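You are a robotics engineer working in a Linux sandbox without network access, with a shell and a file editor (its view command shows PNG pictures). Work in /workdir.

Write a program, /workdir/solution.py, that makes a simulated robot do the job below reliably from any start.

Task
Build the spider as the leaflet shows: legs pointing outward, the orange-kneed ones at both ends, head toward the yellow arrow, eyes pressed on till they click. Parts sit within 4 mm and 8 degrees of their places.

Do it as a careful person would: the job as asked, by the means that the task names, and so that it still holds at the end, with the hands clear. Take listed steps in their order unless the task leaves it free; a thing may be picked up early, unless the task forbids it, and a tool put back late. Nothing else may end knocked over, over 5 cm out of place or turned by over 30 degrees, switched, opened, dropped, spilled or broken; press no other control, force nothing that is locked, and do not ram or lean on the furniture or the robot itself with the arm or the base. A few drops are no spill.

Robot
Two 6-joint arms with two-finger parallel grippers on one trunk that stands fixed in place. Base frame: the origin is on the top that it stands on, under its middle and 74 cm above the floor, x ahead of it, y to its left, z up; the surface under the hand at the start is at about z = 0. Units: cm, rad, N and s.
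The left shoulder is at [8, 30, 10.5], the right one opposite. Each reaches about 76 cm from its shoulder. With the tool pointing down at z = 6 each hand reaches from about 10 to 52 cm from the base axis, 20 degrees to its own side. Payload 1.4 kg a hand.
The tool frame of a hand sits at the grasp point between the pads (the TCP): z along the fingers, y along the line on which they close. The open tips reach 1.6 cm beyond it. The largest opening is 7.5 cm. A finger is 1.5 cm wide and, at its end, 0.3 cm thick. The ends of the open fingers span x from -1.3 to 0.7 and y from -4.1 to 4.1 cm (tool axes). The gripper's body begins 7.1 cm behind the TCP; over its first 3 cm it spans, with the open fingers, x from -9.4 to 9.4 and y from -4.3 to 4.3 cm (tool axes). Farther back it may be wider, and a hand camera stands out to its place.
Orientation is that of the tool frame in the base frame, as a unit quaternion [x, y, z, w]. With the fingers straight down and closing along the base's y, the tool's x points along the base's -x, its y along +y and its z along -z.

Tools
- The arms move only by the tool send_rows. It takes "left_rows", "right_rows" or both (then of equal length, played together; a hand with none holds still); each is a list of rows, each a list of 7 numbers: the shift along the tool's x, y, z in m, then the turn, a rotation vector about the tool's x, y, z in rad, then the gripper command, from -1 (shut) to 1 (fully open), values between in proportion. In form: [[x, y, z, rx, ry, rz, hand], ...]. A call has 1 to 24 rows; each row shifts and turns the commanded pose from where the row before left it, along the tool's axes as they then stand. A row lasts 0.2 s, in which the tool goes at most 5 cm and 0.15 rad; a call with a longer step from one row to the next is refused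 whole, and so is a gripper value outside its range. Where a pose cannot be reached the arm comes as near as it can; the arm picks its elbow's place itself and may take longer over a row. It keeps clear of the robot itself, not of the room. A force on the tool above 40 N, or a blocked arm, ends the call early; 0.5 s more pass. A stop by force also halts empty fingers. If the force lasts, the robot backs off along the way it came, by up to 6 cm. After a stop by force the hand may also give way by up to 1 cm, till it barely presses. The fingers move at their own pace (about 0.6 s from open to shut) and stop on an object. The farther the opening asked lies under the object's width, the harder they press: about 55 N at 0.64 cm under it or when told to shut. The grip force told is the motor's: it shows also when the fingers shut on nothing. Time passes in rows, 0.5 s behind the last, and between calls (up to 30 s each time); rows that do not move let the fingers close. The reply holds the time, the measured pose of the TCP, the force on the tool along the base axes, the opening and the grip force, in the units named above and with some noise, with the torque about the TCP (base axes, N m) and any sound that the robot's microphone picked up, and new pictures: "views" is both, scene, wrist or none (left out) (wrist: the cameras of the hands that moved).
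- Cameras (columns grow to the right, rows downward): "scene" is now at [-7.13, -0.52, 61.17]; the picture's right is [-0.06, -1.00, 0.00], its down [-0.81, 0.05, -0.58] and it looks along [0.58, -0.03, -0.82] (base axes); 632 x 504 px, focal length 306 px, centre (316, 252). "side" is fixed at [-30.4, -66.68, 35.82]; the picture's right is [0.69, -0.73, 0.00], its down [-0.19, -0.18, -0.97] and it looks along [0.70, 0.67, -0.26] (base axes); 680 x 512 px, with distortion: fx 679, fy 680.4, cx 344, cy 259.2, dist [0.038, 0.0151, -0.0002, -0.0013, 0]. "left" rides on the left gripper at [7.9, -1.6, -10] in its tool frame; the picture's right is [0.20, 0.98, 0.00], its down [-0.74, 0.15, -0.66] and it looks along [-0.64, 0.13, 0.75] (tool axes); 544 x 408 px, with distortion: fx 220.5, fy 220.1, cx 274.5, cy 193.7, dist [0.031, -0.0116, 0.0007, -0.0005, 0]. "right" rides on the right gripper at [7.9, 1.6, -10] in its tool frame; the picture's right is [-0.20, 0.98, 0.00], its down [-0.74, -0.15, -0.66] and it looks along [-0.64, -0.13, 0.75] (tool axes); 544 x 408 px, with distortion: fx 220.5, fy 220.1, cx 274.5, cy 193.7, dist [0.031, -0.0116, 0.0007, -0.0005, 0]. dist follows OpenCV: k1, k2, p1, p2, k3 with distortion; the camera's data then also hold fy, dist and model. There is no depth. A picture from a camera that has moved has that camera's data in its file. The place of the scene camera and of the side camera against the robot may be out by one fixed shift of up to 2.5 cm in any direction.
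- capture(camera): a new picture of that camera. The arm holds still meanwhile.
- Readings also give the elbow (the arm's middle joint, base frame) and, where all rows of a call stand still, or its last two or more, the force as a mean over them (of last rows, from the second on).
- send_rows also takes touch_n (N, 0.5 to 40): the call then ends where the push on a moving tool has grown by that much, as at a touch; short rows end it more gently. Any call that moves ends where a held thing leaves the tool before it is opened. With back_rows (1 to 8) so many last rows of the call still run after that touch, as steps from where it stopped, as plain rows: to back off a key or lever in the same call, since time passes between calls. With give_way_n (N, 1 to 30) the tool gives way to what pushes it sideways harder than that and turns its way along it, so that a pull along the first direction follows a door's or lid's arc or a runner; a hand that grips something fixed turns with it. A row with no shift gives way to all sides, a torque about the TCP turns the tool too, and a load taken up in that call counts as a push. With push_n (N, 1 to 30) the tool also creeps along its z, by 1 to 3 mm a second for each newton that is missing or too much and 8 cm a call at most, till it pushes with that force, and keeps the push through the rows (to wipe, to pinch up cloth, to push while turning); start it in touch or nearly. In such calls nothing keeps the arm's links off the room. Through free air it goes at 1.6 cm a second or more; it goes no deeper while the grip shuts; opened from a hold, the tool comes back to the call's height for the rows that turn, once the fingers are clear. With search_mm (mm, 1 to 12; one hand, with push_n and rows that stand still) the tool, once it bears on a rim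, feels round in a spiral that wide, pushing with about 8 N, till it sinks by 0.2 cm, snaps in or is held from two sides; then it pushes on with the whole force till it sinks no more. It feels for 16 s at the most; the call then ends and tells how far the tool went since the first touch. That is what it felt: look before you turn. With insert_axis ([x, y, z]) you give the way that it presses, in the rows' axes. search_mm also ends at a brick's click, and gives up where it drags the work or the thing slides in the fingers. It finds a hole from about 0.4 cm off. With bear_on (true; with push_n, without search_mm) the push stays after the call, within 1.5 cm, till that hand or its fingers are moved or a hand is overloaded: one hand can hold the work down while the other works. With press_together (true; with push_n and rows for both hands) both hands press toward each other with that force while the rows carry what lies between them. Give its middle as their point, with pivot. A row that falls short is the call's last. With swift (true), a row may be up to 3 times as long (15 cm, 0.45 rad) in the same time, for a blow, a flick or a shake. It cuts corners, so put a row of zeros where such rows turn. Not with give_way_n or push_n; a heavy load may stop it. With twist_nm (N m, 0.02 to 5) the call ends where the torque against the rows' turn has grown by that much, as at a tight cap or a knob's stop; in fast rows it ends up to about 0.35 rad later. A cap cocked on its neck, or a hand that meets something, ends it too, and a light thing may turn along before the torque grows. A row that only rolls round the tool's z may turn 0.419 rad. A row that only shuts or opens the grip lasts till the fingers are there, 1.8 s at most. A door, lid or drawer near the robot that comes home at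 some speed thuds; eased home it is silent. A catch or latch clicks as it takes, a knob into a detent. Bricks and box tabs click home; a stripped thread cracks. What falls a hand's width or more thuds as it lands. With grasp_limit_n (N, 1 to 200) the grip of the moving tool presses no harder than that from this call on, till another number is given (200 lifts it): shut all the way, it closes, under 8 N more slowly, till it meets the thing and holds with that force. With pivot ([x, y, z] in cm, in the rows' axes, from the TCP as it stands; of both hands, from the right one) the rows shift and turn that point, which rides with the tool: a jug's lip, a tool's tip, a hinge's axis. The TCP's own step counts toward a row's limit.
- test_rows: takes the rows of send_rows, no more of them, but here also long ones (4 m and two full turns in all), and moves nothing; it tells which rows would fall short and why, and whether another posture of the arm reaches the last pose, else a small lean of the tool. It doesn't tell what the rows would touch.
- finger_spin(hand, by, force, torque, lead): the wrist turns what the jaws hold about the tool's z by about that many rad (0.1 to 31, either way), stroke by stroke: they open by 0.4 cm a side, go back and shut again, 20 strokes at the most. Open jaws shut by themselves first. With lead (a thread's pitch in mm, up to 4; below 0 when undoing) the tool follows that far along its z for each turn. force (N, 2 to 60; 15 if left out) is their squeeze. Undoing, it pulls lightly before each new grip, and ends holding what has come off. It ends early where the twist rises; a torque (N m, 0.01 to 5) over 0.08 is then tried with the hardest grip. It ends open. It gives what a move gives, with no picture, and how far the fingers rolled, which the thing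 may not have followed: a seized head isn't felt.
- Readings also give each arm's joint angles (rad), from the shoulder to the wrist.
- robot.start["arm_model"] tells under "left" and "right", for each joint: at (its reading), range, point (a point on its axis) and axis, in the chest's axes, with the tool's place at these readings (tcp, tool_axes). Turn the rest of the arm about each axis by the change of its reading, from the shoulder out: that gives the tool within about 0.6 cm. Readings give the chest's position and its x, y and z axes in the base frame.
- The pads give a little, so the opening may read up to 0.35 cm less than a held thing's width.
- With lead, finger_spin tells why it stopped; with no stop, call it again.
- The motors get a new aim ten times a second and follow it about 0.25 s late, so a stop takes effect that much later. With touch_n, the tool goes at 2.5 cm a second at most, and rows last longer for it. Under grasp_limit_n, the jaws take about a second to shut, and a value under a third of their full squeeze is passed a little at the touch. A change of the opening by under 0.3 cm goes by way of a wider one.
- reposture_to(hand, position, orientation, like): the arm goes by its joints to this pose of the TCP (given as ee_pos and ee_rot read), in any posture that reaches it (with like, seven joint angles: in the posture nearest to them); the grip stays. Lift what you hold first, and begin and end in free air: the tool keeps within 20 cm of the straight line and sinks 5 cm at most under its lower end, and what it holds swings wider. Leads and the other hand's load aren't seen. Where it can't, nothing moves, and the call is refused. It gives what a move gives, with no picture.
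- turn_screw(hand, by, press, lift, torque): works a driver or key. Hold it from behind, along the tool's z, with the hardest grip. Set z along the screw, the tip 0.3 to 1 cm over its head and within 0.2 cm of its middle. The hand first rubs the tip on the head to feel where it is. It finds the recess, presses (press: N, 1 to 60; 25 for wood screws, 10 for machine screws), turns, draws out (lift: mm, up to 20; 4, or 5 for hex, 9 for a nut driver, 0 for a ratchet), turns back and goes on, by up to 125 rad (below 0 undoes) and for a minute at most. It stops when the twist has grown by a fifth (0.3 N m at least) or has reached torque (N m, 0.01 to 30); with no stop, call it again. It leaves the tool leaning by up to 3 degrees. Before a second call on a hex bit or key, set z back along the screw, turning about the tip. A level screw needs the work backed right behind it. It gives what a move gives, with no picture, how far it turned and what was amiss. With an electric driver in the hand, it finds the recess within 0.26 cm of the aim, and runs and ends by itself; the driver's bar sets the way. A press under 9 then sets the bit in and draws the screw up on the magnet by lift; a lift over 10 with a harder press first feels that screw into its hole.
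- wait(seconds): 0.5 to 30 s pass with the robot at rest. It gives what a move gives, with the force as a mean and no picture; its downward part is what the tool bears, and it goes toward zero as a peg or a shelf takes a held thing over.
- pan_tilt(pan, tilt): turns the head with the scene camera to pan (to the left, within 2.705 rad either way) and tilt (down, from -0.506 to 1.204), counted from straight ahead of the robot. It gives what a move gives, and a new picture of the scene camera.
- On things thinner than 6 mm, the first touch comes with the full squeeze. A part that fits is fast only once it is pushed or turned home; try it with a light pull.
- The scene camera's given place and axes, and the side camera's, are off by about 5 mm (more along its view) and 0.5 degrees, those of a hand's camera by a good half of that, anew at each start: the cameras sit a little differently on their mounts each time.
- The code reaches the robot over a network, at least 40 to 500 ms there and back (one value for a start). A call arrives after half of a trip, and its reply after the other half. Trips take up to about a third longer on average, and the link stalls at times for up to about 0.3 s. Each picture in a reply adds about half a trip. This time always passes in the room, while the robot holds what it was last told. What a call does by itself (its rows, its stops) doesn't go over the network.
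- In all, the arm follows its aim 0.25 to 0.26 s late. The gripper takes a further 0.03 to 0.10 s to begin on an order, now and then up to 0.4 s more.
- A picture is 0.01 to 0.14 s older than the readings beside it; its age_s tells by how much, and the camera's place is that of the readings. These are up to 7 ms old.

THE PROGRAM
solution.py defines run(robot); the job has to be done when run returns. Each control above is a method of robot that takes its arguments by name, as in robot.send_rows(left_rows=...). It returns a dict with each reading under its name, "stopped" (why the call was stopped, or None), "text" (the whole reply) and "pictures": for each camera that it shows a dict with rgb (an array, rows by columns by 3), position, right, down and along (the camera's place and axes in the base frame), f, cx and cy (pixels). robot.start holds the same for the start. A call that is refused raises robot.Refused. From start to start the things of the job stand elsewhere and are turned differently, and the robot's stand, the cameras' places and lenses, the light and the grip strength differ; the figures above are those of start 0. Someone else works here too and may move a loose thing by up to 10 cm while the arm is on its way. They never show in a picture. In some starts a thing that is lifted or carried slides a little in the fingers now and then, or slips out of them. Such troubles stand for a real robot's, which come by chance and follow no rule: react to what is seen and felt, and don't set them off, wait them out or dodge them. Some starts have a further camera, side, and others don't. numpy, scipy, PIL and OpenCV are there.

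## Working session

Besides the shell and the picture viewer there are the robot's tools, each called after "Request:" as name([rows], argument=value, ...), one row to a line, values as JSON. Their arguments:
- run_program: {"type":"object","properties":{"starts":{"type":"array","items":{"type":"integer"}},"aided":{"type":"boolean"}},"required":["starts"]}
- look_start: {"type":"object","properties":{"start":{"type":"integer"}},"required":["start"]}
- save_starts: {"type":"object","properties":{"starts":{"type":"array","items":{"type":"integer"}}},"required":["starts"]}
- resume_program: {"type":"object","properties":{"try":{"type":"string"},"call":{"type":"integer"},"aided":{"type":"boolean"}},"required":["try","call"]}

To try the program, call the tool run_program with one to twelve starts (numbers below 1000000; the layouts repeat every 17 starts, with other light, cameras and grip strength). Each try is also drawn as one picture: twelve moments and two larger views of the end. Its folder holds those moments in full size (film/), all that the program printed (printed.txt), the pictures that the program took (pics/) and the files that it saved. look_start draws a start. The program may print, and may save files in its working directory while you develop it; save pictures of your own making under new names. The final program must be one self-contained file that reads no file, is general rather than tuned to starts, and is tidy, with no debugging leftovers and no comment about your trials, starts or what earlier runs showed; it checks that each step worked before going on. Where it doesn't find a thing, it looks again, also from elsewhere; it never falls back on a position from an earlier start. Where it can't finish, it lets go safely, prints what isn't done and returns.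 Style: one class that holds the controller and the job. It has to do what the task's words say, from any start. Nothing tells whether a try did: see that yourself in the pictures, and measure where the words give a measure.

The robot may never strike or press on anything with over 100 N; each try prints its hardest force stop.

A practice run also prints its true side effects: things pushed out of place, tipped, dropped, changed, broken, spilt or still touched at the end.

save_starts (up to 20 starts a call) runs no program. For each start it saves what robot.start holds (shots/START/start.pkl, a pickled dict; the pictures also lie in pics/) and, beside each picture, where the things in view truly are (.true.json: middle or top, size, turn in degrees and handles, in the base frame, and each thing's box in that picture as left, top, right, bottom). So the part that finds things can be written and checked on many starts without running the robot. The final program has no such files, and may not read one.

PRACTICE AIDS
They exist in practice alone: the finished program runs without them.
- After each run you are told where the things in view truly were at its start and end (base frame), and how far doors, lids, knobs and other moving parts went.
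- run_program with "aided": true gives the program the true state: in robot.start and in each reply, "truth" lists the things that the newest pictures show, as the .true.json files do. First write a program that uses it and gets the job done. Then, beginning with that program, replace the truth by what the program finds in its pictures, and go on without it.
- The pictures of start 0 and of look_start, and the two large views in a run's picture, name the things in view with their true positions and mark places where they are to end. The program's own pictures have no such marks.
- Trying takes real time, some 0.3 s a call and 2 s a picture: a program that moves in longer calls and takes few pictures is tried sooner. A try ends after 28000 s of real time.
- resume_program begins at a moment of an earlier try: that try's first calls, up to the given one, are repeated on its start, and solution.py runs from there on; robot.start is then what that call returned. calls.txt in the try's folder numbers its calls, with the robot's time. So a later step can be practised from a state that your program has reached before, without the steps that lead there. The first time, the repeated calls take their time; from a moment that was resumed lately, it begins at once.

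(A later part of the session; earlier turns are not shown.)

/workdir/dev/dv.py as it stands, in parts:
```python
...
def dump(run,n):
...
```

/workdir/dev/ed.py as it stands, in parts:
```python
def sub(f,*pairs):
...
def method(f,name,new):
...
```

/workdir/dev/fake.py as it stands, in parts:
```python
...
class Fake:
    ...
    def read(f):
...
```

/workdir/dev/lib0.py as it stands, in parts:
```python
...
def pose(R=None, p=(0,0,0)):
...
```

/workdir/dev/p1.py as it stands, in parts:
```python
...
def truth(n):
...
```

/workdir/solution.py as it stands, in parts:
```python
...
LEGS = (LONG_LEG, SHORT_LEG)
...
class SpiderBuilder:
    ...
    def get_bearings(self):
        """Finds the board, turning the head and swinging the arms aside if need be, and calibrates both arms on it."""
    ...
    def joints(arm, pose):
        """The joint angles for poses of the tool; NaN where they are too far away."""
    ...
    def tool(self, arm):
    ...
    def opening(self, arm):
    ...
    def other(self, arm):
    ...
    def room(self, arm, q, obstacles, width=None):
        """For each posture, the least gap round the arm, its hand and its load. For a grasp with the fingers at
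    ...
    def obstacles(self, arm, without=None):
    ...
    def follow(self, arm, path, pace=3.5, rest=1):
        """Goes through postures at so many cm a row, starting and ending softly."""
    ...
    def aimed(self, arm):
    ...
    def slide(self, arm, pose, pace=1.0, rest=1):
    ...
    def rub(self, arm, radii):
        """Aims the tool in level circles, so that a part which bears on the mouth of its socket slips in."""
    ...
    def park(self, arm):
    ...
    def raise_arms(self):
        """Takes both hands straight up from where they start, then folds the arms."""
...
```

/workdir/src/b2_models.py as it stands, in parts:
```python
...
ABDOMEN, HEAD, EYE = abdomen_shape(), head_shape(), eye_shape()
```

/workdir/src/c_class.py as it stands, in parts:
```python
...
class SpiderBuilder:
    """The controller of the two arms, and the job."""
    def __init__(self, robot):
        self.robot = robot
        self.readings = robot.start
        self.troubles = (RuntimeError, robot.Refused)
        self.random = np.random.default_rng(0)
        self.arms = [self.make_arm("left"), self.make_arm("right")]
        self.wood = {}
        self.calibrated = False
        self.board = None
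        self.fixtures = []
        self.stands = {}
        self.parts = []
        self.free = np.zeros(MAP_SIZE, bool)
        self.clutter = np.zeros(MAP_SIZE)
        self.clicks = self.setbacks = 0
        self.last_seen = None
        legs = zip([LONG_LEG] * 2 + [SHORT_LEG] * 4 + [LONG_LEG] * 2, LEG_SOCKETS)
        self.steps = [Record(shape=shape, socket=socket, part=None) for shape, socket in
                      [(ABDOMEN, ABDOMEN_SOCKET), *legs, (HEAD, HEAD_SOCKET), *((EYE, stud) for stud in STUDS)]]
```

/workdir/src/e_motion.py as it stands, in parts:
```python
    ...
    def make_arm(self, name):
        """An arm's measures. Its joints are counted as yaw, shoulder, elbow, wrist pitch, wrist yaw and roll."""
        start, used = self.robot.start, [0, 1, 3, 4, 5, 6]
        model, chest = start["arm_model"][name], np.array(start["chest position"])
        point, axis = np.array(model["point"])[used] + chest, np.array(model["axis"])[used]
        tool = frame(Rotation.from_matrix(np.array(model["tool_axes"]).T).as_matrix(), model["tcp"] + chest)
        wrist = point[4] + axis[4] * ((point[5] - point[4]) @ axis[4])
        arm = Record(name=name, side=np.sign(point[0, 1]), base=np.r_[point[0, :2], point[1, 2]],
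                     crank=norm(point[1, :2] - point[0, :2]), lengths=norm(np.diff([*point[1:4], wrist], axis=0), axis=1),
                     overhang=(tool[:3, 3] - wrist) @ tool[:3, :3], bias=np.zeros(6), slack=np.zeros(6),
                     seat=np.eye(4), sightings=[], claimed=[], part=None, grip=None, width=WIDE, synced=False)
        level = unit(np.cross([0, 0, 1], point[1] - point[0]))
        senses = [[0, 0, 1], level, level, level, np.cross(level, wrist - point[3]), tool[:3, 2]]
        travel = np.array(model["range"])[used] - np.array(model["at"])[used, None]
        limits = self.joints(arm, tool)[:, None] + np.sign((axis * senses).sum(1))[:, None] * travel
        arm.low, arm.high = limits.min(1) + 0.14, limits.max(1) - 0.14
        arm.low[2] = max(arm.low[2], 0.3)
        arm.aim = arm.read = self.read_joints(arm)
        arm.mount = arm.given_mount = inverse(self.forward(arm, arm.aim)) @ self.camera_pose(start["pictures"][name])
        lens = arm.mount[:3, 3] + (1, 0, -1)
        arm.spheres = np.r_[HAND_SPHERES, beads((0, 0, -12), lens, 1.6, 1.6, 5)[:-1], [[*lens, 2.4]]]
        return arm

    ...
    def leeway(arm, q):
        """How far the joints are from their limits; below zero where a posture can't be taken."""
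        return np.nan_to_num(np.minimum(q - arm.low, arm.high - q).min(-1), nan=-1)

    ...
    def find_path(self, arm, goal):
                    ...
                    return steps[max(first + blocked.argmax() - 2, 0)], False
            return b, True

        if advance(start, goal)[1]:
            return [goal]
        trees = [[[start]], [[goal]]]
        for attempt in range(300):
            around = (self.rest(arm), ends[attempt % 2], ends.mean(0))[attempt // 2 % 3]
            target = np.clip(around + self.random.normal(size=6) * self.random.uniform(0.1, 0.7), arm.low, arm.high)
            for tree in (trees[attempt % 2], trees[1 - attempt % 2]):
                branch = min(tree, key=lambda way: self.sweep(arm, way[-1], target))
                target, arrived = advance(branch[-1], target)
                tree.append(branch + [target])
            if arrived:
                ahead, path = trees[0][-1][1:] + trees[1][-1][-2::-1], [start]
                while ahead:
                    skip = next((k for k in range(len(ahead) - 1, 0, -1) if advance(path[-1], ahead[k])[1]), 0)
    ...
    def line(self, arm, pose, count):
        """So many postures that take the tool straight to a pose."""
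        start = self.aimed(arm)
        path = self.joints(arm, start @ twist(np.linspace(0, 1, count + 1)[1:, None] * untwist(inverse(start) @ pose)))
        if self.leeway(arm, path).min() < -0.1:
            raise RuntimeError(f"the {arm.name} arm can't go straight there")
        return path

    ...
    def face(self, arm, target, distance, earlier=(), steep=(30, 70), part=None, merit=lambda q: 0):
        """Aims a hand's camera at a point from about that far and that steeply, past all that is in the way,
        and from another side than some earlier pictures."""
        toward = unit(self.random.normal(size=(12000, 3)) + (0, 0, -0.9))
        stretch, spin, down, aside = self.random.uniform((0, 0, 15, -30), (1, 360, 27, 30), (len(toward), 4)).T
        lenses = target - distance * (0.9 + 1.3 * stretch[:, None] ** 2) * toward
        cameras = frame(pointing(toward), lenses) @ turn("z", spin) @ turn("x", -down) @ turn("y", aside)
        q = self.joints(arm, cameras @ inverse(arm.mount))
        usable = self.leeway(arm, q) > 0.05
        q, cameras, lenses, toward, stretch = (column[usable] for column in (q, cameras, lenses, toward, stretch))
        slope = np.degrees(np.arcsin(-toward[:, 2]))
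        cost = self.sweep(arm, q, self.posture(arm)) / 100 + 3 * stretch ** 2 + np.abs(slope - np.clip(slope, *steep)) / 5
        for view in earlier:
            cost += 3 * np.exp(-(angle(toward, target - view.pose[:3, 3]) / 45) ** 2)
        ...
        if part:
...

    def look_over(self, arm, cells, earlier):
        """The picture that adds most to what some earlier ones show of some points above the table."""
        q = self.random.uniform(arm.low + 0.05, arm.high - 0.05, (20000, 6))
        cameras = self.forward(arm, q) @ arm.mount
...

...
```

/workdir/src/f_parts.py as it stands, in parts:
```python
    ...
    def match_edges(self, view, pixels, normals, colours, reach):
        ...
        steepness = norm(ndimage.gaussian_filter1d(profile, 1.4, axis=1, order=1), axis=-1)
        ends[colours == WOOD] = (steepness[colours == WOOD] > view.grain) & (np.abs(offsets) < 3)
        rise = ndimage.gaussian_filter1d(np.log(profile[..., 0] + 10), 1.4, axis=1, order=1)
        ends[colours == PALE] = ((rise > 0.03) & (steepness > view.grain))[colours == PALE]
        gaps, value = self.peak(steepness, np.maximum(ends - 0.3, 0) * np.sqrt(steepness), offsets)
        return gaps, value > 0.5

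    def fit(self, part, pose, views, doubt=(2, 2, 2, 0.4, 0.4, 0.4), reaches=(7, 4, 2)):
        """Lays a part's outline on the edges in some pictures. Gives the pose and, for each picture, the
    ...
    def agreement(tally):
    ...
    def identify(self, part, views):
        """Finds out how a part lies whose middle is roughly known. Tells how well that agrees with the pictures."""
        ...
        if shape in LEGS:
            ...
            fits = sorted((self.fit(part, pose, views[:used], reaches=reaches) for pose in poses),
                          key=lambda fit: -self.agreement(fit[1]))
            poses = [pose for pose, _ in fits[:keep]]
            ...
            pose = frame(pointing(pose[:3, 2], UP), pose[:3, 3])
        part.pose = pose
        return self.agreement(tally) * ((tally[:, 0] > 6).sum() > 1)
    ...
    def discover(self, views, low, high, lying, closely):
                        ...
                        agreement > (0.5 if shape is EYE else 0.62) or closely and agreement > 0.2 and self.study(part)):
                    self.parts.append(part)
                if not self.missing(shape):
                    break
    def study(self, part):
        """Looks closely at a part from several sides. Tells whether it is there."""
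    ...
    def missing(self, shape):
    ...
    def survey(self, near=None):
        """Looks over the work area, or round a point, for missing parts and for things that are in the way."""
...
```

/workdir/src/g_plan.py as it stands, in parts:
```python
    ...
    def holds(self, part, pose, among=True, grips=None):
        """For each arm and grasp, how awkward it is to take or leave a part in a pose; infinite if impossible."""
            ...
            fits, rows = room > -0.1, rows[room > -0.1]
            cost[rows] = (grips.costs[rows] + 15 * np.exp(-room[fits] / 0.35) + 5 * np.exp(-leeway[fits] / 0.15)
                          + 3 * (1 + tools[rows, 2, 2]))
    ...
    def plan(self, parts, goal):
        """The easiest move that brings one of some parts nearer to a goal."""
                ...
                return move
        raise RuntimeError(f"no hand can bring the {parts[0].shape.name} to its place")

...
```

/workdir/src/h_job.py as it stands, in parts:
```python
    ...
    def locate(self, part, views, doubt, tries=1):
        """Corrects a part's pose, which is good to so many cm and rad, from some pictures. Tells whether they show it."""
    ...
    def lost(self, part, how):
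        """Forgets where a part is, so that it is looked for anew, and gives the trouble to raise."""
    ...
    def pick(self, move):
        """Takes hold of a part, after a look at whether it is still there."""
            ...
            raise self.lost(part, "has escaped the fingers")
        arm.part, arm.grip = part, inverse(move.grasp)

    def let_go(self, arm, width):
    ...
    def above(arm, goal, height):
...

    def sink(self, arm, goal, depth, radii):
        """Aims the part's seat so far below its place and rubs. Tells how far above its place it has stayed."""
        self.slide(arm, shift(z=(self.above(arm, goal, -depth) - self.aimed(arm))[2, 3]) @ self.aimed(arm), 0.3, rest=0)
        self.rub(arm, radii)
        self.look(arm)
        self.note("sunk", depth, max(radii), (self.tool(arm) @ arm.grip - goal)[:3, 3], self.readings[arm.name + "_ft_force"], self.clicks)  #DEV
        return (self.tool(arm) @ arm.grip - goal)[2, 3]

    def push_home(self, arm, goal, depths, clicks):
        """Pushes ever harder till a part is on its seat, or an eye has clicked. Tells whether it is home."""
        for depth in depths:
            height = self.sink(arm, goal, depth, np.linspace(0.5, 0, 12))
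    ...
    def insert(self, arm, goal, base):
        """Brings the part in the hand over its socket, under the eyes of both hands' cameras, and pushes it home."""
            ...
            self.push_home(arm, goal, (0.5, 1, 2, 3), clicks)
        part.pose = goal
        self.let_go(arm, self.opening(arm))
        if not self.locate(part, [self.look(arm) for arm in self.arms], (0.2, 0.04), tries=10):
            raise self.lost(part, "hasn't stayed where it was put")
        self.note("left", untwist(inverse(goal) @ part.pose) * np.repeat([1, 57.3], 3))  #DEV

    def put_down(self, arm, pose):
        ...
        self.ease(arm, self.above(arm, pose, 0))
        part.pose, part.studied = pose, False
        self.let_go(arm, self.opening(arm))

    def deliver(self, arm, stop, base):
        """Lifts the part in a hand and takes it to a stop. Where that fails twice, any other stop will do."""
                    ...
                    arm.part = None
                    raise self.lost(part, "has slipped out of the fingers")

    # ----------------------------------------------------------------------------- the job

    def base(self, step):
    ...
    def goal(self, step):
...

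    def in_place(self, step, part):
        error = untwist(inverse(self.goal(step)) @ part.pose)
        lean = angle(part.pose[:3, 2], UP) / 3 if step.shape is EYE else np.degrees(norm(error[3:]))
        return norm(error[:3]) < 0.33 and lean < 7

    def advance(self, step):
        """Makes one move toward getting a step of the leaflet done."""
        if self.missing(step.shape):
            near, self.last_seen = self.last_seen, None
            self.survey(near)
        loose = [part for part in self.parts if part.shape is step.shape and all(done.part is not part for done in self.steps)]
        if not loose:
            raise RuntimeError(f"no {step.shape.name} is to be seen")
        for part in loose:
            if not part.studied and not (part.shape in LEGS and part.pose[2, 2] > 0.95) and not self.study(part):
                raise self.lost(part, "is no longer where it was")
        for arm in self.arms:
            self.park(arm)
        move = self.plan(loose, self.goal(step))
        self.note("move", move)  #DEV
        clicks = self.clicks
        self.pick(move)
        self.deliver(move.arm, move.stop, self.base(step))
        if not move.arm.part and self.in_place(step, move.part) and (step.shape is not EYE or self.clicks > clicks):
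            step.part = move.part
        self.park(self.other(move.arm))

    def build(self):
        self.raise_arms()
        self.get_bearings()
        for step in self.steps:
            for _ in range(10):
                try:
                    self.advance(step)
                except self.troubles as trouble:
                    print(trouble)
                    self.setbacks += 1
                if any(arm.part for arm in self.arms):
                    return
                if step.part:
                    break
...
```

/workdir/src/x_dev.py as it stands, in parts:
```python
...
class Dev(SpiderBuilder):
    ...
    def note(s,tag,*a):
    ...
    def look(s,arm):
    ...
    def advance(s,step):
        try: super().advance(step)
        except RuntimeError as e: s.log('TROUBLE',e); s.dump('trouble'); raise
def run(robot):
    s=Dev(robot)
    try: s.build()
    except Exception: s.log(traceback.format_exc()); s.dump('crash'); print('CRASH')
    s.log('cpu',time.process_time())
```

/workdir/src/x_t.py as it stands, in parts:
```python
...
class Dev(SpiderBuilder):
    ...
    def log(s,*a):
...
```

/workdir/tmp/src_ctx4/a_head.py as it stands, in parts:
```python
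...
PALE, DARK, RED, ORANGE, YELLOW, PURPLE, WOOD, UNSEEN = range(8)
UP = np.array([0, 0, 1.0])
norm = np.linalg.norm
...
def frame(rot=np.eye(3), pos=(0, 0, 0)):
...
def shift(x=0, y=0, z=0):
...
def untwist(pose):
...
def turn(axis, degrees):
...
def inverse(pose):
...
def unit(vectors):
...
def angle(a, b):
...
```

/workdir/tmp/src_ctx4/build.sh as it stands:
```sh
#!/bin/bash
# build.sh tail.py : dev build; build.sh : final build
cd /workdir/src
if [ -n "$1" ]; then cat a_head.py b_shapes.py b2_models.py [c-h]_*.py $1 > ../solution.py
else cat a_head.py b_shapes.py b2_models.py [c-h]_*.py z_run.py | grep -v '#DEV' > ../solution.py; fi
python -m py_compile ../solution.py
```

View /workdir/tmp/a.png

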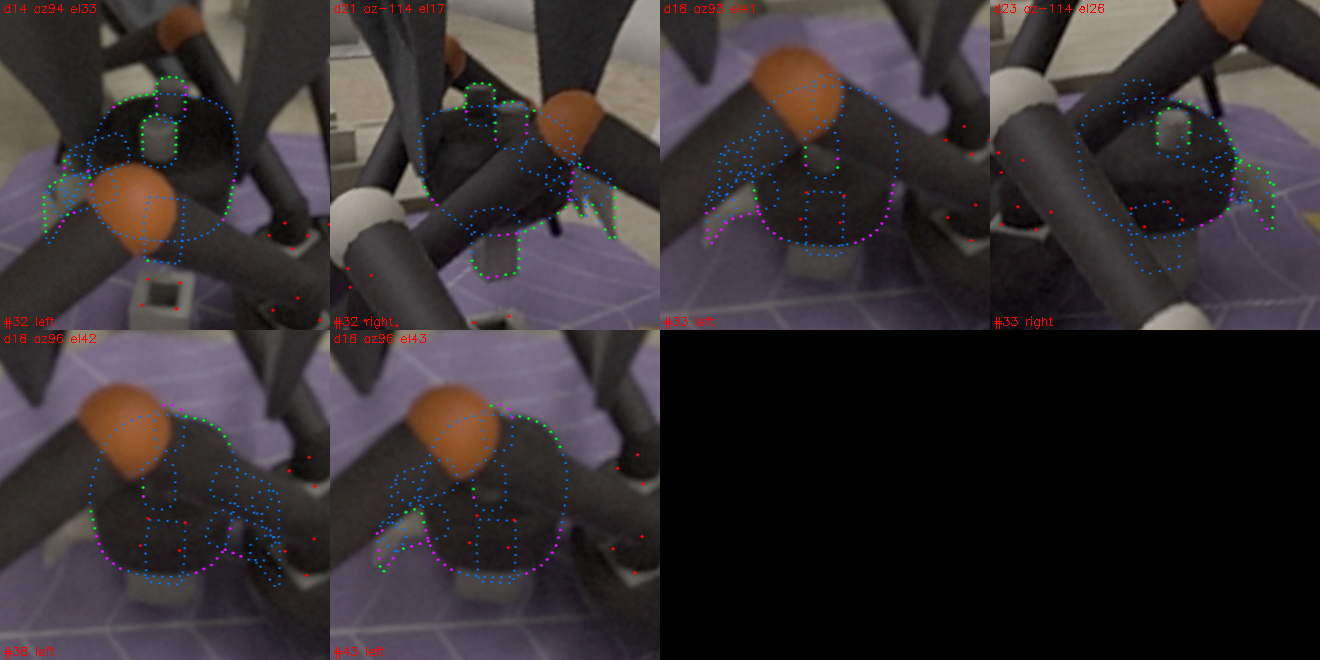

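```bash
cd /workdir/dev; cat > y4.py <<'E'
# agreement at true pose vs displaced poses
from dv import *
import glob,re
D={}
for f in sorted(glob.glob('/workdir/runs/%s/log.txt'%sys.argv[1])):
    run=f.split('/')[3]; cnt=0
    for l in open(f):
        m=re.search(r'#(\d+) locate (\w+)( leg)? (\S+)',l)
        if not m or float(m[4])<.1: continue
        if m[3]:
            cnt+=1
            if cnt%4: continue
        if run=='022_start45' and int(m[1])>33 and int(m[1])!=43 or run=='022_start41' and int(m[1]) in(43,44,46): continue
        s,(V,p,doubt,pose,best)=dump(run,m[1]); rg=np.random.default_rng(1)
        P,t=s.fit(p,pose,V,doubt); w=[]
        for k in range(4):
            d=unit(rg.normal(size=3)*(1,1,0))*rg.uniform(2,5)
            w.append(s.agreement(s.fit(p,frame(pos=d)@pose,V,doubt)[1]))
        D.setdefault(m[2],[]).append((s.agreement(t),max(w),norm((P-pose)[:3,3]),run[-2:]+':'+m[1]))
for k,v in D.items():
    a=np.array([x[:3] for x in v]); print(k,len(v),'true',np.sort(a[:,0])[:6],'med %.2f'%np.median(a[:,0]),'false',np.sort(a[:,1])[::-1][:5],'med %.2f'%np.median(a[:,1]),'moved',np.sort(a[:,2])[::-1][:3],[v[i][3] for i in np.argsort(a[:,0])[:3]])
E
(python y4.py '022*' > ../tmp/o1.txt &  python y2.py '022*' head > ../tmp/o2.txt; wait); cat ../tmp/o1.txt ../tmp/o2.txt
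```

```text
abdomen 20 true [0.65 0.69 0.69 0.73 0.73 0.75] med 0.79 false [0.35 0.21 0.2  0.2  0.19] med 0.10 moved [0.09 0.04 0.02] ['39:14', '49:4', '49:7']
long 22 true [0.69 0.73 0.81 0.82 0.82 0.82] med 0.85 false [0.74 0.68 0.59 0.52 0.47] med 0.20 moved [0.11 0.06 0.04] ['41:25', '43:37', '34:29']
short 22 true [0.75 0.77 0.78 0.78 0.78 0.78] med 0.82 false [0.69 0.56 0.56 0.38 0.34] med 0.22 moved [0.12 0.08 0.06] ['49:20', '39:32', '43:21']
head 47 true [0.24 0.43 0.57 0.63 0.67 0.69] med 0.76 false [0.28 0.28 0.26 0.25 0.24] med 0.15 moved [0.09 0.07 0.07] ['45:43', '45:33', '49:45']
eye 33 true [0.5  0.55 0.55 0.6  0.62 0.62] med 0.69 false [0.24 0.16 0.12 0.12 0.1 ] med 0.03 moved [0.13 0.06 0.05] ['43:66', '39:54', '49:43']
022_start34 31 3 was 0.83 now 0.83 tilt 0 [0.32 0.27 0.23 0.58]
022_start39 41 3 was 0.80 now 0.80 tilt 0 [0.35 0.29 0.22 0.62]
022_start41 30 3 was 0.81 now 0.81 tilt 150 [0.3  0.17 0.16 0.5 ]
022_start41 33 3 was 0.81 now 0.81 tilt 151 [0.4  0.21 0.23 0.52]
022_start41 36 3 was 0.78 now 0.78 tilt 83 [0.38 0.31 0.19 0.71]
022_start43 39 3 was 0.79 now 0.79 tilt 150 [0.36 0.25 0.16 0.57]
022_start43 42 3 was 0.78 now 0.78 tilt 150 [0.33 0.21 0.14 0.49]
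022_start43 45 3 was 0.68 now 0.67 tilt 152 [0.34 0.2  0.17 0.44]
022_start43 46 5 was 0.73 now 0.73 tilt 152 [0.36 0.19 0.16 0.52]
022_start43 49 3 was 0.63 now 0.63 tilt 83 [0.19 0.18 0.11 0.48]
022_start43 50 5 was 0.71 now 0.71 tilt 83 [0.23 0.24 0.12 0.53]
022_start43 53 3 was 0.76 now 0.76 tilt 62 [0.25 0.24 0.13 0.64]
022_start45 30 3 was 0.83 now 0.83 tilt 0 [0.37 0.32 0.23 0.57]
022_start45 36 3 was 0.60 now 0.60 tilt 0 [0.2  0.25 0.24 0.55]
022_start45 37 5 was 0.67 now 0.66 tilt 0 [0.25 0.27 0.18 0.65]
022_start45 41 3 was 0.60 now 0.60 tilt 0 [0.19 0.17 0.18 0.6 ]
022_start45 42 5 was 0.62 now 0.62 tilt 0 [0.19 0.27 0.19 0.61]
022_start45 46 3 was 0.57 now 0.57 tilt 0 [0.2  0.22 0.2  0.57]
022_start45 47 5 was 0.66 now 0.66 tilt 0 [0.2  0.32 0.19 0.64]
022_start45 51 3 was 0.29 now 0.26 tilt 31 [0.15 0.18 0.17 0.19]
022_start45 52 5 was 0.19 now 0.21 tilt 60 [0.19 0.21 0.15 0.14]
022_start45 53 3 was 0.18 now 0.18 tilt 155 [0.08 0.08 0.08 0.15]
022_start45 54 5 was 0.14 now 0.15 tilt 24 [0.1  0.04 0.08 0.02]
022_start45 55 3 was 0.74 now 0.74 tilt 0 [0.23 0.25 0.18 0.74]
022_start45 59 3 was 0.75 now 0.75 tilt 0 [0.23 0.3  0.32 0.67]
022_start45 63 3 was 0.65 now 0.65 tilt 0 [0.23 0.23 0.18 0.61]
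022_start45 64 5 was 0.66 now 0.67 tilt 0 [0.23 0.21 0.17 0.66]
022_start45 68 3 was 0.20 now 0.19 tilt 48 [0.11 0.11 0.11 0.11]
022_start45 69 5 was 0.20 now 0.20 tilt 38 [0.14 0.1  0.15 0.12]
022_start45 70 3 was 0.30 now 0.30 tilt 7 [0.17 0.28 0.16 0.22]
022_start45 71 5 was 0.26 now 0.26 tilt 6 [0.14 0.21 0.14 0.24]
022_start45 72 3 was 0.27 now 0.00 tilt 10 [0.15 0.12 0.12 0.14]
022_start45 73 5 was 0.19 now 0.18 tilt 38 [0.13 0.13 0.14 0.16]
022_start45 74 3 was 0.72 now 0.72 tilt 0 [0.22 0.34 0.2  0.69]
022_start45 75 5 was 0.66 now 0.66 tilt 0 [0.2  0.24 0.22 0.62]
022_start45 79 3 was 0.70 now 0.70 tilt 0 [0.29 0.32 0.15 0.7 ]
022_start45 80 5 was 0.68 now 0.68 tilt 0 [0.25 0.35 0.16 0.65]
022_start45 84 3 was 0.68 now 0.68 tilt 0 [0.25 0.27 0.26 0.59]
022_start45 85 5 was 0.64 now 0.64 tilt 0 [0.19 0.22 0.21 0.6 ]
022_start46 37 3 was 0.78 now 0.78 tilt 0 [0.35 0.28 0.31 0.59]
022_start49 33 3 was 0.82 now 0.82 tilt 0 [0.34 0.43 0.19 0.68]
```

```bash
cd /workdir/dev; python - <<'E'
from ed import *
sub('f_parts.py',"""        ends[colours == WOOD] = (steepness[colours == WOOD] > view.grain) & (np.abs(offsets) < 3)
        rise = ndimage.gaussian_filter1d(np.log(profile[..., 0] + 10), 1.4, axis=1, order=1)
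        ends[colours == PALE] = ((rise > 0.03) & (steepness > view.grain))[colours == PALE]
""","""        sharp = steepness > view.grain
        brightens = sharp & (ndimage.gaussian_filter1d(np.log(profile[..., :3].max(-1) + 10), 1.4, axis=1, order=1) > 0.03)
        shaded = ndimage.minimum_filter1d(labels == DARK, 5) & brightens & (np.abs(offsets) < 3)
        ends = np.select([wanted == WOOD, wanted == PALE], [sharp & (np.abs(offsets) < 3), brightens], np.maximum(ends, 0.8 * shaded))
""")
E
../src/build.sh x_dev.py
cat > y2.py <<'E'
from dv import *
import glob,re
for f in sorted(glob.glob('/workdir/runs/%s/log.txt'%sys.argv[1])):
    L=open(f).read().split('\n'); run=f.split('/')[3]
    for a,b in zip(L,L[1:]):
        m=re.search(r'#(\d+) study',a)
        if m and 'identify '+sys.argv[2] in b and float(b.split()[4])>.45:
            s,(V,p)=dump(run,m[1]); g=s.identify(p,V); c=frame(pos=p.shape.centre)
            o=[s.fit(p,p.pose@c@turn(ax,d)@inverse(c),V,reaches=(7,5,3,2))[1].sum(0) for ax,d in (('z',0),('x' if p.shape is EYE else 'z',180))]
            print(run[-2:],m[1],len(V),'was',b.split()[4],'now %.2f'%g,'tilt %.0f'%angle(p.pose[:3,2],UP),'yaw %.0f'%np.degrees(untwist(inverse(s.board)@p.pose)[5]),*o)
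E
(python y4.py '022*' > ../tmp/o1.txt &  python y2.py '022*' head > ../tmp/o2.txt; wait); cat ../tmp/o1.txt ../tmp/o2.txt
```

```text
abdomen 20 true [0.74 0.75 0.79 0.83 0.84 0.84] med 0.87 false [0.26 0.21 0.21 0.2  0.19] med 0.13 moved [0.09 0.03 0.03] ['49:4', '39:13', '49:6']
long 22 true [0.73 0.77 0.81 0.83 0.84 0.84] med 0.87 false [0.74 0.62 0.57 0.47 0.42] med 0.24 moved [0.11 0.06 0.06] ['41:25', '43:37', '39:19']
short 22 true [0.78 0.78 0.8  0.8  0.82 0.82] med 0.83 false [0.69 0.57 0.56 0.38 0.32] med 0.26 moved [0.12 0.08 0.06] ['43:21', '43:13', '43:25']
head 47 true [0.53 0.67 0.7  0.72 0.72 0.72] med 0.78 false [0.31 0.31 0.29 0.27 0.26] med 0.17 moved [0.12 0.09 0.07] ['45:43', '45:32', '43:44']
eye 33 true [0.5  0.55 0.6  0.62 0.63 0.66] med 0.70 false [0.29 0.29 0.27 0.26 0.24] med 0.14 moved [0.13 0.08 0.06] ['43:66', '39:54', '49:44']
34 31 3 was 0.83 now 0.84 tilt 0 yaw 140 [340 395] [251 412]
39 41 3 was 0.80 now 0.80 tilt 0 yaw 78 [338 408] [257 402]
41 30 3 was 0.81 now 0.84 tilt 150 yaw -4 [386 448] [270 486]
41 33 3 was 0.81 now 0.84 tilt 150 yaw -37 [320 369] [229 405]
41 36 3 was 0.78 now 0.80 tilt 83 yaw -82 [375 463] [244 324]
43 39 3 was 0.79 now 0.79 tilt 150 yaw -43 [408 503] [283 485]
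43 42 3 was 0.78 now 0.79 tilt 150 yaw -21 [397 488] [257 503]
43 45 3 was 0.68 now 0.68 tilt 152 yaw -17 [368 530] [200 443]
43 46 5 was 0.73 now 0.75 tilt 152 yaw -18 [624 829] [377 710]
43 49 3 was 0.63 now 0.64 tilt 83 yaw 76 [350 547] [211 432]
43 50 5 was 0.71 now 0.72 tilt 83 yaw 76 [626 862] [385 693]
43 53 3 was 0.76 now 0.75 tilt 62 yaw 129 [404 521] [245 369]
45 30 3 was 0.83 now 0.83 tilt 0 yaw 80 [366 429] [250 421]
45 36 3 was 0.60 now 0.77 tilt 0 yaw 3 [212 264] [151 196]
45 37 5 was 0.67 now 0.82 tilt 0 yaw 3 [356 422] [276 363]
45 41 3 was 0.60 now 0.81 tilt 0 yaw 3 [195 228] [129 175]
45 42 5 was 0.62 now 0.85 tilt 0 yaw 3 [333 381] [231 309]
45 46 3 was 0.57 now 0.82 tilt 0 yaw 3 [210 243] [139 191]
45 47 5 was 0.66 now 0.85 tilt 0 yaw 3 [319 361] [234 315]
45 55 3 was 0.74 now 0.86 tilt 0 yaw 3 [237 267] [156 184]
45 59 3 was 0.75 now 0.88 tilt 0 yaw 4 [185 199] [148 186]
45 63 3 was 0.65 now 0.81 tilt 0 yaw 3 [207 242] [131 163]
45 64 5 was 0.66 now 0.83 tilt 0 yaw 3 [340 397] [232 295]
45 74 3 was 0.72 now 0.84 tilt 0 yaw 4 [217 247] [169 218]
45 75 5 was 0.66 now 0.81 tilt 0 yaw 4 [346 417] [252 361]
45 79 3 was 0.70 now 0.84 tilt 0 yaw 3 [228 257] [178 233]
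45 80 5 was 0.68 now 0.84 tilt 0 yaw 4 [329 381] [264 362]
45 84 3 was 0.68 now 0.82 tilt 0 yaw 4 [164 187] [149 199]
45 85 5 was 0.64 now 0.86 tilt 0 yaw 3 [303 341] [220 301]
46 37 3 was 0.78 now 0.78 tilt 0 yaw 8 [353 442] [252 413]
49 33 3 was 0.82 now 0.82 tilt 0 yaw 139 [340 404] [250 353]
```

```bash
cd /workdir/dev; python - <<'E'
from ed import *
sub('f_parts.py',"key=lambda fit: -self.agreement(fit[1]))","key=lambda fit: fit[1].sum(0) @ (-3, 1))")
E
../src/build.sh x_dev.py; head -24 ../runs/022_start46/log.txt | cut -c1-120; python p7.py 022_start46 3 abdomen; cat p1.py
```

```text
216      #1 survey
216      identify eye 5 0.87 [28.  21.   2.1] tilt 0
216      identify eye 4 0.83 [34.  26.4  2.1] tilt 0
216      identify abdomen 4 0.78 [ 16.2 -32.4   2.7] tilt 179
216      identify long leg 6 0.82 [42.3 34.2  7.4] tilt 0
216      identify long leg 6 0.86 [ 42.3 -28.    7.4] tilt 0
216      identify long leg 6 0.82 [ 42.  -32.2   7.4] tilt 0
216      identify long leg 6 0.78 [42.2 25.7  7.3] tilt 0
216      identify short leg 6 0.84 [ 41.5 -23.7   7.4] tilt 0
216      identify short leg 6 0.75 [ 40.8 -36.5   7.3] tilt 0
216      identify short leg 6 0.27 [ 50.3 -43.7   0.6] tilt 125
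216      identify short leg 6 0.49 [41.1 30.   7.3] tilt 0
216      identify short leg 6 0.81 [41.1 21.5  7.3] tilt 0
216      identify short leg 6 0.11 [21.1 27.2  7.4] tilt 35
216      identify short leg 6 0.18 [ 42.3 -45.    1.5] tilt 122
216      identify short leg 5 0.10 [21.3 28.3  4.4] tilt 83
216      identify short leg 6 0.09 [21.6 32.1  1.7] tilt 93
216      identify short leg 6 0.24 [ 45.9 -42.3   3.2] tilt 26
216      identify head 6 0.80 [21.7 28.8  4.5] tilt 0
216      identify short leg 6 0.22 [ 49.5 -43.5   0.9] tilt 143
216      identify short leg 6 0.84 [41.3 30.   7.3] tilt 0
250      #2 study
250      identify abdomen 3 0.74 [ 16.1 -32.5   2.9] tilt 179
259 TROUBLE no hand can bring the abdomen to its place
[[ 16.07 -32.47   2.89]] 179.03650502444646 [0 0]
left 104 own offaxis body fing fixed tips
5.4 [28.42 38.76  1.18 -2.31 -3.19 -1.84] [0.27 0.17 0.35] [-71.  55.  89. -51.  43.  77.]
5.4 [28.76 37.37 -3.23  0.24 -3.07 -1.93] [0.16 0.15 0.16] [ -78.   49.   94.  -40.   -8. -101.]
5.4 [28.27 37.9  -0.09 -1.68 -3.25 -1.82] [0.3  0.19 0.38] [-74.  52.  92. -49.  33.  78.]
5.4 [27.06 48.92  1.93 -1.5  -3.38 -1.87] [0.25 0.17 0.25] [-63.  76.  48. -37.  66. -79.]
5.4 [28.9  37.72 -2.08  0.88 -3.39 -2.03] [0.17 0.17 0.17] [ -75.   51.   93.  -42.    2. -100.]
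right 329 own offaxis body fing fixed tips
5.7 [ 0.79 12.39  3.    3.    1.1   5.05] [ 0.2  -0.01  0.06] [ 22.   0. 125.  82.  14. -26.]
5.7 [ 0.52 12.49  3.    3.    0.98  1.33] [ 0.09 -0.11 -0.05] [-19.  -3. 122.  89. -16. -72.]
5.7 [ 0.77 13.09  3.    3.    0.47  3.49] [ 0.16 -0.04  0.02] [ 11.   0. 123.  85.   4. -43.]
5.7 [ 0.83 13.19  3.    3.    0.47  1.39] [ 0.09 -0.1  -0.05] [-13.  -1. 121.  89. -12. -67.]
5.7 [ 0.28 11.9   3.    3.    0.84  3.45] [ 0.17 -0.03  0.03] [  6.  -6. 124.  84.   1. -48.]
# offline plan check from truth
from dv import *
import json
SH={'long spider leg':LONG_LEG,'short spider leg':SHORT_LEG,'spider abdomen':ABDOMEN,'spider head':HEAD,'spider eye':EYE}
def truth(n):
    T={}
    import glob
    for f in glob.glob(f'/workdir/shots/{n}/pics/*.true.json'):
        for t in json.load(open(f))['things']: T[(t['name'],tuple(t['centre']))]=t
    return list(T.values())
def world(n):
    from fake import Fake
    f=Fake(n); s=SpiderBuilder(f); s.raise_arms(); s.clutter+=9
    for t in truth(n):
        if t['name']=='web board': s.board=shift(*t['centre'][:2])@turn('z',t['yaw'])
        if t['name'] in SH:
            sh=SH[t['name']]; R=np.eye(4)
            if t['tilt']>20: R=sh.rests[np.argmin(abs(angle(sh.rests[:,:3,2],UP)-t['tilt']))].copy(); R[:3,3]=0
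            s.parts.append(Record(shape=sh,studied=False,pose=frame(pos=t['centre'])@turn('z',t['yaw'])@R@frame(pos=-(sh.corners.min(0)+sh.corners.max(0))/2)))
    s.find_stands(); return s
if __name__=='__main__':
  for n in map(int,sys.argv[1:]):
    s=world(n); out=[]; t0=time.time()
    for st in s.steps:
        for k in range(5):
            goal=(s.steps[9].part.pose if st.shape is EYE and s.steps[9].part else s.board@HEAD_SOCKET if st.shape is EYE else s.board)@st.socket
            P=[p for p in s.parts if p.shape is st.shape and all(x.part is not p for x in s.steps)]
            if not P: out.append('--'); break
            try: m=s.plan(P,goal)
            except RuntimeError as e: out.append('FAIL '+st.shape.name); break
            out.append('%s%s%.0f(%.0f>%.0f)%s'%(st.shape.name[0],m.arm.name[0].upper(),m.cost,angle((m.part.pose@m.grasp)[:3,2],-UP),angle((m.stop.pose@m.grasp)[:3,2],-UP),('' if st.shape is not HEAD else 'w%.1f'%m.width)+('' if m.stop.last else '..')))
            m.part.pose=m.stop.pose
            if m.stop.last: st.part=m.part; break
    print(n,' '.join(out),'%.0fs'%(time.time()-t0),flush=True)
```

View /workdir/tmp/a.png

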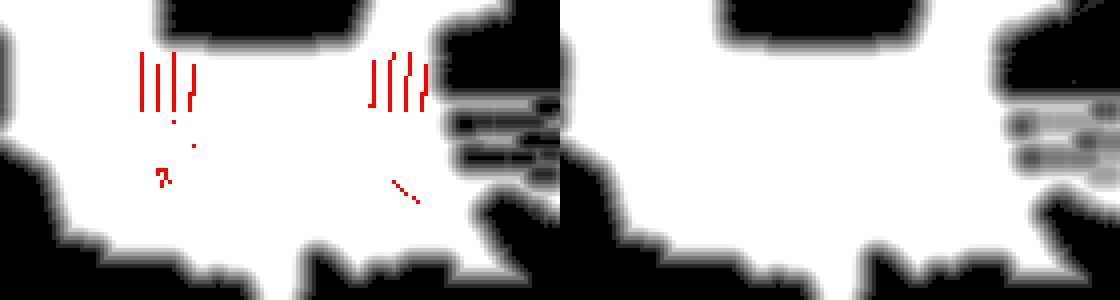

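```bash
cd /workdir/dev; python - <<'E'
from ed import *
sub('e_motion.py',"""        arm.low, arm.high = limits.min(1) + 0.14, limits.max(1) - 0.14
        arm.low[2] = max(arm.low[2], 0.3)
""","""        arm.low, arm.high = limits.min(1) + 0.06, limits.max(1) - 0.06
        arm.low[2] = max(arm.low[2], 0.3)
""","np.minimum(q - arm.low, arm.high - q).min(-1)","np.minimum(q - arm.bias - arm.low, arm.high + arm.bias - q).min(-1)",
"target = np.clip(around + self.random.normal(size=6) * self.random.uniform(0.1, 0.7), arm.low, arm.high)",
"target = np.clip(around + self.random.normal(size=6) * self.random.uniform(0.1, 0.7), arm.low + 0.1, arm.high - 0.1)",
"self.leeway(arm, path).min() < -0.1","self.leeway(arm, path).min() < -0.06",
"usable = self.leeway(arm, q) > 0.05","usable = self.leeway(arm, q) > 0.1",
"arm.low + 0.05, arm.high - 0.05","arm.low + 0.13, arm.high - 0.13")
sub('g_plan.py',"5 * np.exp(-leeway[fits] / 0.15)","12 * np.exp(-leeway[fits] / 0.12)")
E
../src/build.sh x_dev.py
cat > y5.py <<'E'
from dv import *
s,_=dump('022_start46',3); a=s.arms[1]; print(np.degrees(a.low),np.degrees(a.high),np.degrees(a.bias),a.base,s.board[:3,3])
for a in s.arms: l2=a.low[2]; a.low-=.08; a.high+=.08; a.low[2]=l2
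p=[p for p in s.parts if p.shape is ABDOMEN][0]; m=s.plan([p],s.goal(s.steps[0])); print(m.cost)
s.parts=[]; s.stands={}; s.clutter[:]=9; rg=np.random.default_rng(0)
xs=np.arange(26,11,-2); ys=np.arange(-18,-45,-3)
C=[(ABDOMEN,ABDOMEN.lies[0]),(ABDOMEN,ABDOMEN.rests[5]),(HEAD,HEAD.rests[0]),(HEAD,HEAD.rests[4]),(HEAD,HEAD.rests[3]),(EYE,EYE.rests[0]),(EYE,EYE.rests[1])]
print(ys)
for x in xs:
    print(x,' | '.join(''.join(str(sum(np.isfinite(s.holds(Record(shape=sh),shift(x,y)@turn('z',w+rg.uniform(0,60))@R)).any() for w in (0,120,240))) for y in ys) for sh,R in C))
E
time python y5.py; python - <<'E'
import sys; sys.path.insert(0,'/workdir/dev')
from p1 import *
for n in range(17): print(n,[(t['name'][7],*np.round(t['centre'][:2]).astype(int).tolist(),round(t['tilt'])) for t in truth(n) if t['name'] in('spider abdomen','spider head','spider eye')])
E
```

```text
[-139.98  -79.96   17.19  -66.19  -79.97 -109.98] [164.97 110.   153.18  93.77  79.98 109.97] [-0.49 -0.17  0.37  3.48  0.33  0.06] [  5.99 -30.    10.5 ] [35.68  1.61  0.  ]
76.77057505458114
[-18 -21 -24 -27 -30 -33 -36 -39 -42]
26 333333333 | 333333333 | 333333333 | 333333333 | 333333333 | 333333333 | 333333333
24 333333333 | 333333333 | 333333333 | 333333333 | 333333333 | 333333333 | 333333333
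22 333333333 | 333333333 | 333333333 | 333333333 | 333333333 | 333333333 | 333333333
20 333333333 | 333333333 | 333333333 | 333333333 | 333333333 | 333333333 | 333333333
18 333333333 | 333333333 | 333333333 | 333333333 | 333333333 | 333333333 | 333333333
16 333333333 | 333333333 | 333333333 | 333333333 | 333333333 | 333333333 | 333333333
14 333112333 | 333122333 | 333333333 | 333222333 | 333323333 | 333333333 | 333313333
12 331011133 | 332101133 | 333102333 | 332101133 | 333112333 | 333000333 | 321100333
0 [('a', 24, -37, 0), ('h', 30, 34, 0), ('e', 26, 21, 0), ('e', 36, 20, 0)]
1 [('a', 21, -37, 0), ('h', 17, 31, 0), ('e', 17, 23, 0), ('e', 19, 18, 0)]
2 [('a', 31, -44, 0), ('h', 24, 37, 0), ('e', 21, 19, 0), ('e', 25, 21, 0)]
3 [('a', 29, -31, 0), ('h', 12, 33, 81), ('e', 24, 22, 0), ('e', 27, 16, 101)]
4 [('a', 24, -37, 0), ('h', 29, 38, 0), ('e', 29, 20, 0), ('e', 36, 20, 0)]
5 [('a', 27, -38, 0), ('h', 33, 29, 0), ('e', 24, 20, 0), ('e', 30, 20, 0)]
6 [('a', 21, -22, 0), ('h', 19, 35, 0), ('e', 26, 28, 0), ('e', 28, 24, 0)]
7 [('a', 26, -36, 0), ('h', 26, 43, 151), ('e', 28, 17, 165), ('e', 42, 18, 0)]
8 [('a', 22, -37, 0), ('h', 24, 34, 0), ('e', 18, 28, 0), ('e', 32, 26, 0)]
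9 [('a', 14, -3, 0), ('h', 9, 70, 151), ('e', 20, 60, 0), ('e', 31, 59, 0)]
10 [('a', 18, -23, 0), ('h', 23, 45, 151), ('e', 22, 20, 0), ('e', 34, 29, 0)]
11 [('a', 27, -43, 0), ('h', 33, 32, 0), ('e', 24, 26, 0), ('e', 32, 22, 0)]
12 [('a', 18, -32, 180), ('h', 22, 29, 0), ('e', 29, 21, 0), ('e', 35, 26, 0)]
13 [('a', 37, -45, 0), ('h', 24, 33, 0), ('e', 20, 25, 0), ('e', 30, 29, 0)]
14 [('a', 26, -36, 0), ('h', 14, 28, 151), ('e', 20, 28, 0), ('e', 28, 26, 0)]
15 [('a', 30, -34, 0), ('h', 31, 32, 0), ('e', 24, 18, 0), ('e', 28, 18, 102)]
16 [('a', 26, -23, 0), ('h', 21, 33, 0), ('e', 22, 19, 0), ('e', 21, 22, 101)]
real	2m15.021s
user	2m16.295s
sys	0m0.092s
```

```bash
cd /workdir/dev; python - <<'E'
from ed import *
method('h_job.py','sink','''
    def sink(self, arm, goal, depth, radii):
        """Aims the part's seat so far below its place and rubs. Tells how far above its place it has stayed,
        which is infinitely far if it has gone down beside the socket."""
        self.slide(arm, shift(z=(self.above(arm, goal, -depth) - self.aimed(arm))[2, 3]) @ self.aimed(arm), 0.3, rest=0)
        self.rub(arm, radii)
        self.look(arm)
        error = (self.tool(arm) @ arm.grip - goal)[:3, 3]
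        self.note("sunk", depth, max(radii), error, self.readings[arm.name + "_ft_force"], self.clicks)  #DEV
        return error[2] if norm(error[:2]) < 0.6 else np.inf
''')
sub('h_job.py','''        part.pose = goal
        self.let_go(arm, self.opening(arm))
        if not self.locate(part, [self.look(arm) for arm in self.arms], (0.2, 0.04), tries=10):
            raise self.lost(part, "hasn't stayed where it was put")
''','''        part.pose = goal
        self.let_go(arm, self.opening(arm))
        part.studied = self.locate(part, [self.look(arm) for arm in self.arms], (0.2, 0.04), tries=10)
''',"arm.part, arm.grip = part, inverse(move.grasp)","arm.part, arm.grip, part.studied = part, inverse(move.grasp), False",
"part.pose, part.studied = pose, False","part.pose = pose",
'''                    raise self.lost(part, "has slipped out of the fingers")
''','''                    raise self.lost(part, "has slipped out of the fingers")
        self.shed(arm)
        raise self.lost(part, "had to be let go")
''','''    def deliver(self''','''    def shed(self, arm):
        """Lowers the part in a hand as far as there is room, and lets go."""
        path = self.joints(arm, shift(z=-np.arange(0, 60, 0.3)) @ self.tool(arm))
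        free = (self.leeway(arm, path) > 0) & (self.room(arm, np.nan_to_num(path), self.obstacles(arm)) > 0)
        self.follow(arm, path[:max(free.argmin(), 1)], pace=1)
        arm.part.pose = self.tool(arm) @ arm.grip
        self.let_go(arm, self.opening(arm))

    def deliver(self''')
t=open('/workdir/src/h_job.py').read()
t=t[:t.index('    def in_place')]+'''    def in_place(self, step, part):
        error = untwist(inverse(self.goal(step)) @ part.pose)
        lean = angle(part.pose[:3, 2], UP) / 3 if step.shape is EYE else np.degrees(norm(error[3:]))
        return part.studied and norm(error[:3]) < 0.33 and lean < 7 and (step.clicked or step.shape is not EYE)

    def loose(self, shape):
        """The parts of a kind that aren't built in yet, each of them with its pose made sure of."""
        if self.missing(shape):
            near, self.last_seen = self.last_seen, None
            self.survey(near)
        parts = [part for part in self.parts if part.shape is shape and all(step.part is not part for step in self.steps)]
        if not parts:
            raise RuntimeError(f"no {shape.name} is to be seen")
        for part in parts:
            if not part.studied and not self.study(part):
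                raise self.lost(part, "is no longer where it was")
        return parts

    def advance(self, step):
        """Makes one move toward getting a step of the leaflet done. Gives the part once it is seen in its place."""
        parts = self.loose(step.shape)
        for part in parts:
            if self.in_place(step, part):
                return part
        for arm in self.arms:
            self.park(arm)
        move, clicks = self.plan(parts, self.goal(step)), self.clicks
        self.note("move", move)  #DEV
        self.pick(move)
        try:
            self.deliver(move.arm, move.stop, self.base(step))
        finally:
            step.clicked = self.clicks > clicks
        self.park(self.other(move.arm))
        move.part.studied = self.in_place(step, move.part)
        return move.part if move.part.studied else None

    def complete(self, step):
        """Moves on, and starts over after any trouble, till a step is done."""
        for _ in range(16):
            try:
                step.part = self.advance(step)
            except self.troubles as trouble:
                print(trouble)
                self.setbacks += 1
            if step.part:
                return
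            if any(arm.part for arm in self.arms):
                break
        raise RuntimeError(f"the {step.shape.name} can't be put in its place")

    def withdraw(self):
        """Empties both hands and takes them clear of the work."""
        for arm in self.arms * 2:
            try:
                if arm.part:
                    self.shed(arm)
                self.park(arm)
            except self.troubles as trouble:
                print(trouble)

    def build(self):
        try:
            self.raise_arms()
            self.get_bearings()
            for step in self.steps:
                self.complete(step)
        except self.troubles as trouble:
            print(trouble)
        if self.board is not None:
            self.withdraw()
        undone = [step.shape.name for step in self.steps if not step.part]
        print("Not put in place: " + ", ".join(undone) if undone else "The spider is built.")
'''
open('/workdir/src/h_job.py','w').write(t)
sub('c_class.py',"socket=socket, part=None)","socket=socket, part=None, clicked=False)","(RuntimeError, robot.Refused)","(RuntimeError, ValueError, robot.Refused)")
sub('f_parts.py',"""                    self.parts.append(part)
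""","""                    part.studied |= shape in LEGS and part.pose[2, 2] > 0.95
                    self.parts.append(part)
""")
sub('g_plan.py','''raise RuntimeError(f"no hand can bring the {parts[0].shape.name} to its place")''','''raise self.lost(parts[0], "lies where no hand can bring it to its place")''')
sub('x_dev.py',"""        try: super().advance(step)
        except RuntimeError as e: s.log('TROUBLE',e); s.dump('trouble'); raise""","""        try: return super().advance(step)
        except Exception as e: s.log('TROUBLE',e if type(e) is RuntimeError else traceback.format_exc()); s.dump('trouble'); raise""")
open('/workdir/src/z_run.py','w').write('''

def run(robot):
    SpiderBuilder(robot).build()
''')
E
../src/build.sh x_dev.py; cat smoke.py | head -40; grep -n "in LEGS" ../solution.py
```

```text
from p1 import *
import os; os.chdir('/tmp'); os.system('rm -f log.txt')
s=world(int(sys.argv[1])); s.__class__=Dev; s.calibrated=True; s.fixtures=[block(UNSEEN,*b) for b in s.robot_boxes(.4)]
for p in s.parts: p.studied=True
Dev.sight_web=lambda s,v,rough:(None,0); Dev.dump=lambda *a:0
Dev.fit=lambda s,p,pose,v,*a,**k:(pose,np.array([[100,100]]*2))
pk=Dev.pick
def pick(s,m): s.w=m.width; pk(s,m)
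Dev.pick=pick; s.w=0
Dev.opening=lambda s,a: s.readings[a.name+'_opening'] or s.w
s.raise_arms=s.get_bearings=lambda:0
s.build(); print(s.readings['time'],s.robot.calls,time.process_time())
1095:        if shape in LEGS:
1167:            for part in islice(guesses, self.missing(shape) + (6 if shape in LEGS and not closely else 2)):
1172:                    part.studied |= shape in LEGS and part.pose[2, 2] > 0.95
1200:            legs = np.array([part.pose for part in self.parts if part.shape in LEGS and part.pose[2, 2] > 0.95
1285:                   for half_turn in turn("z", [0, 180]) if shape in LEGS]
```

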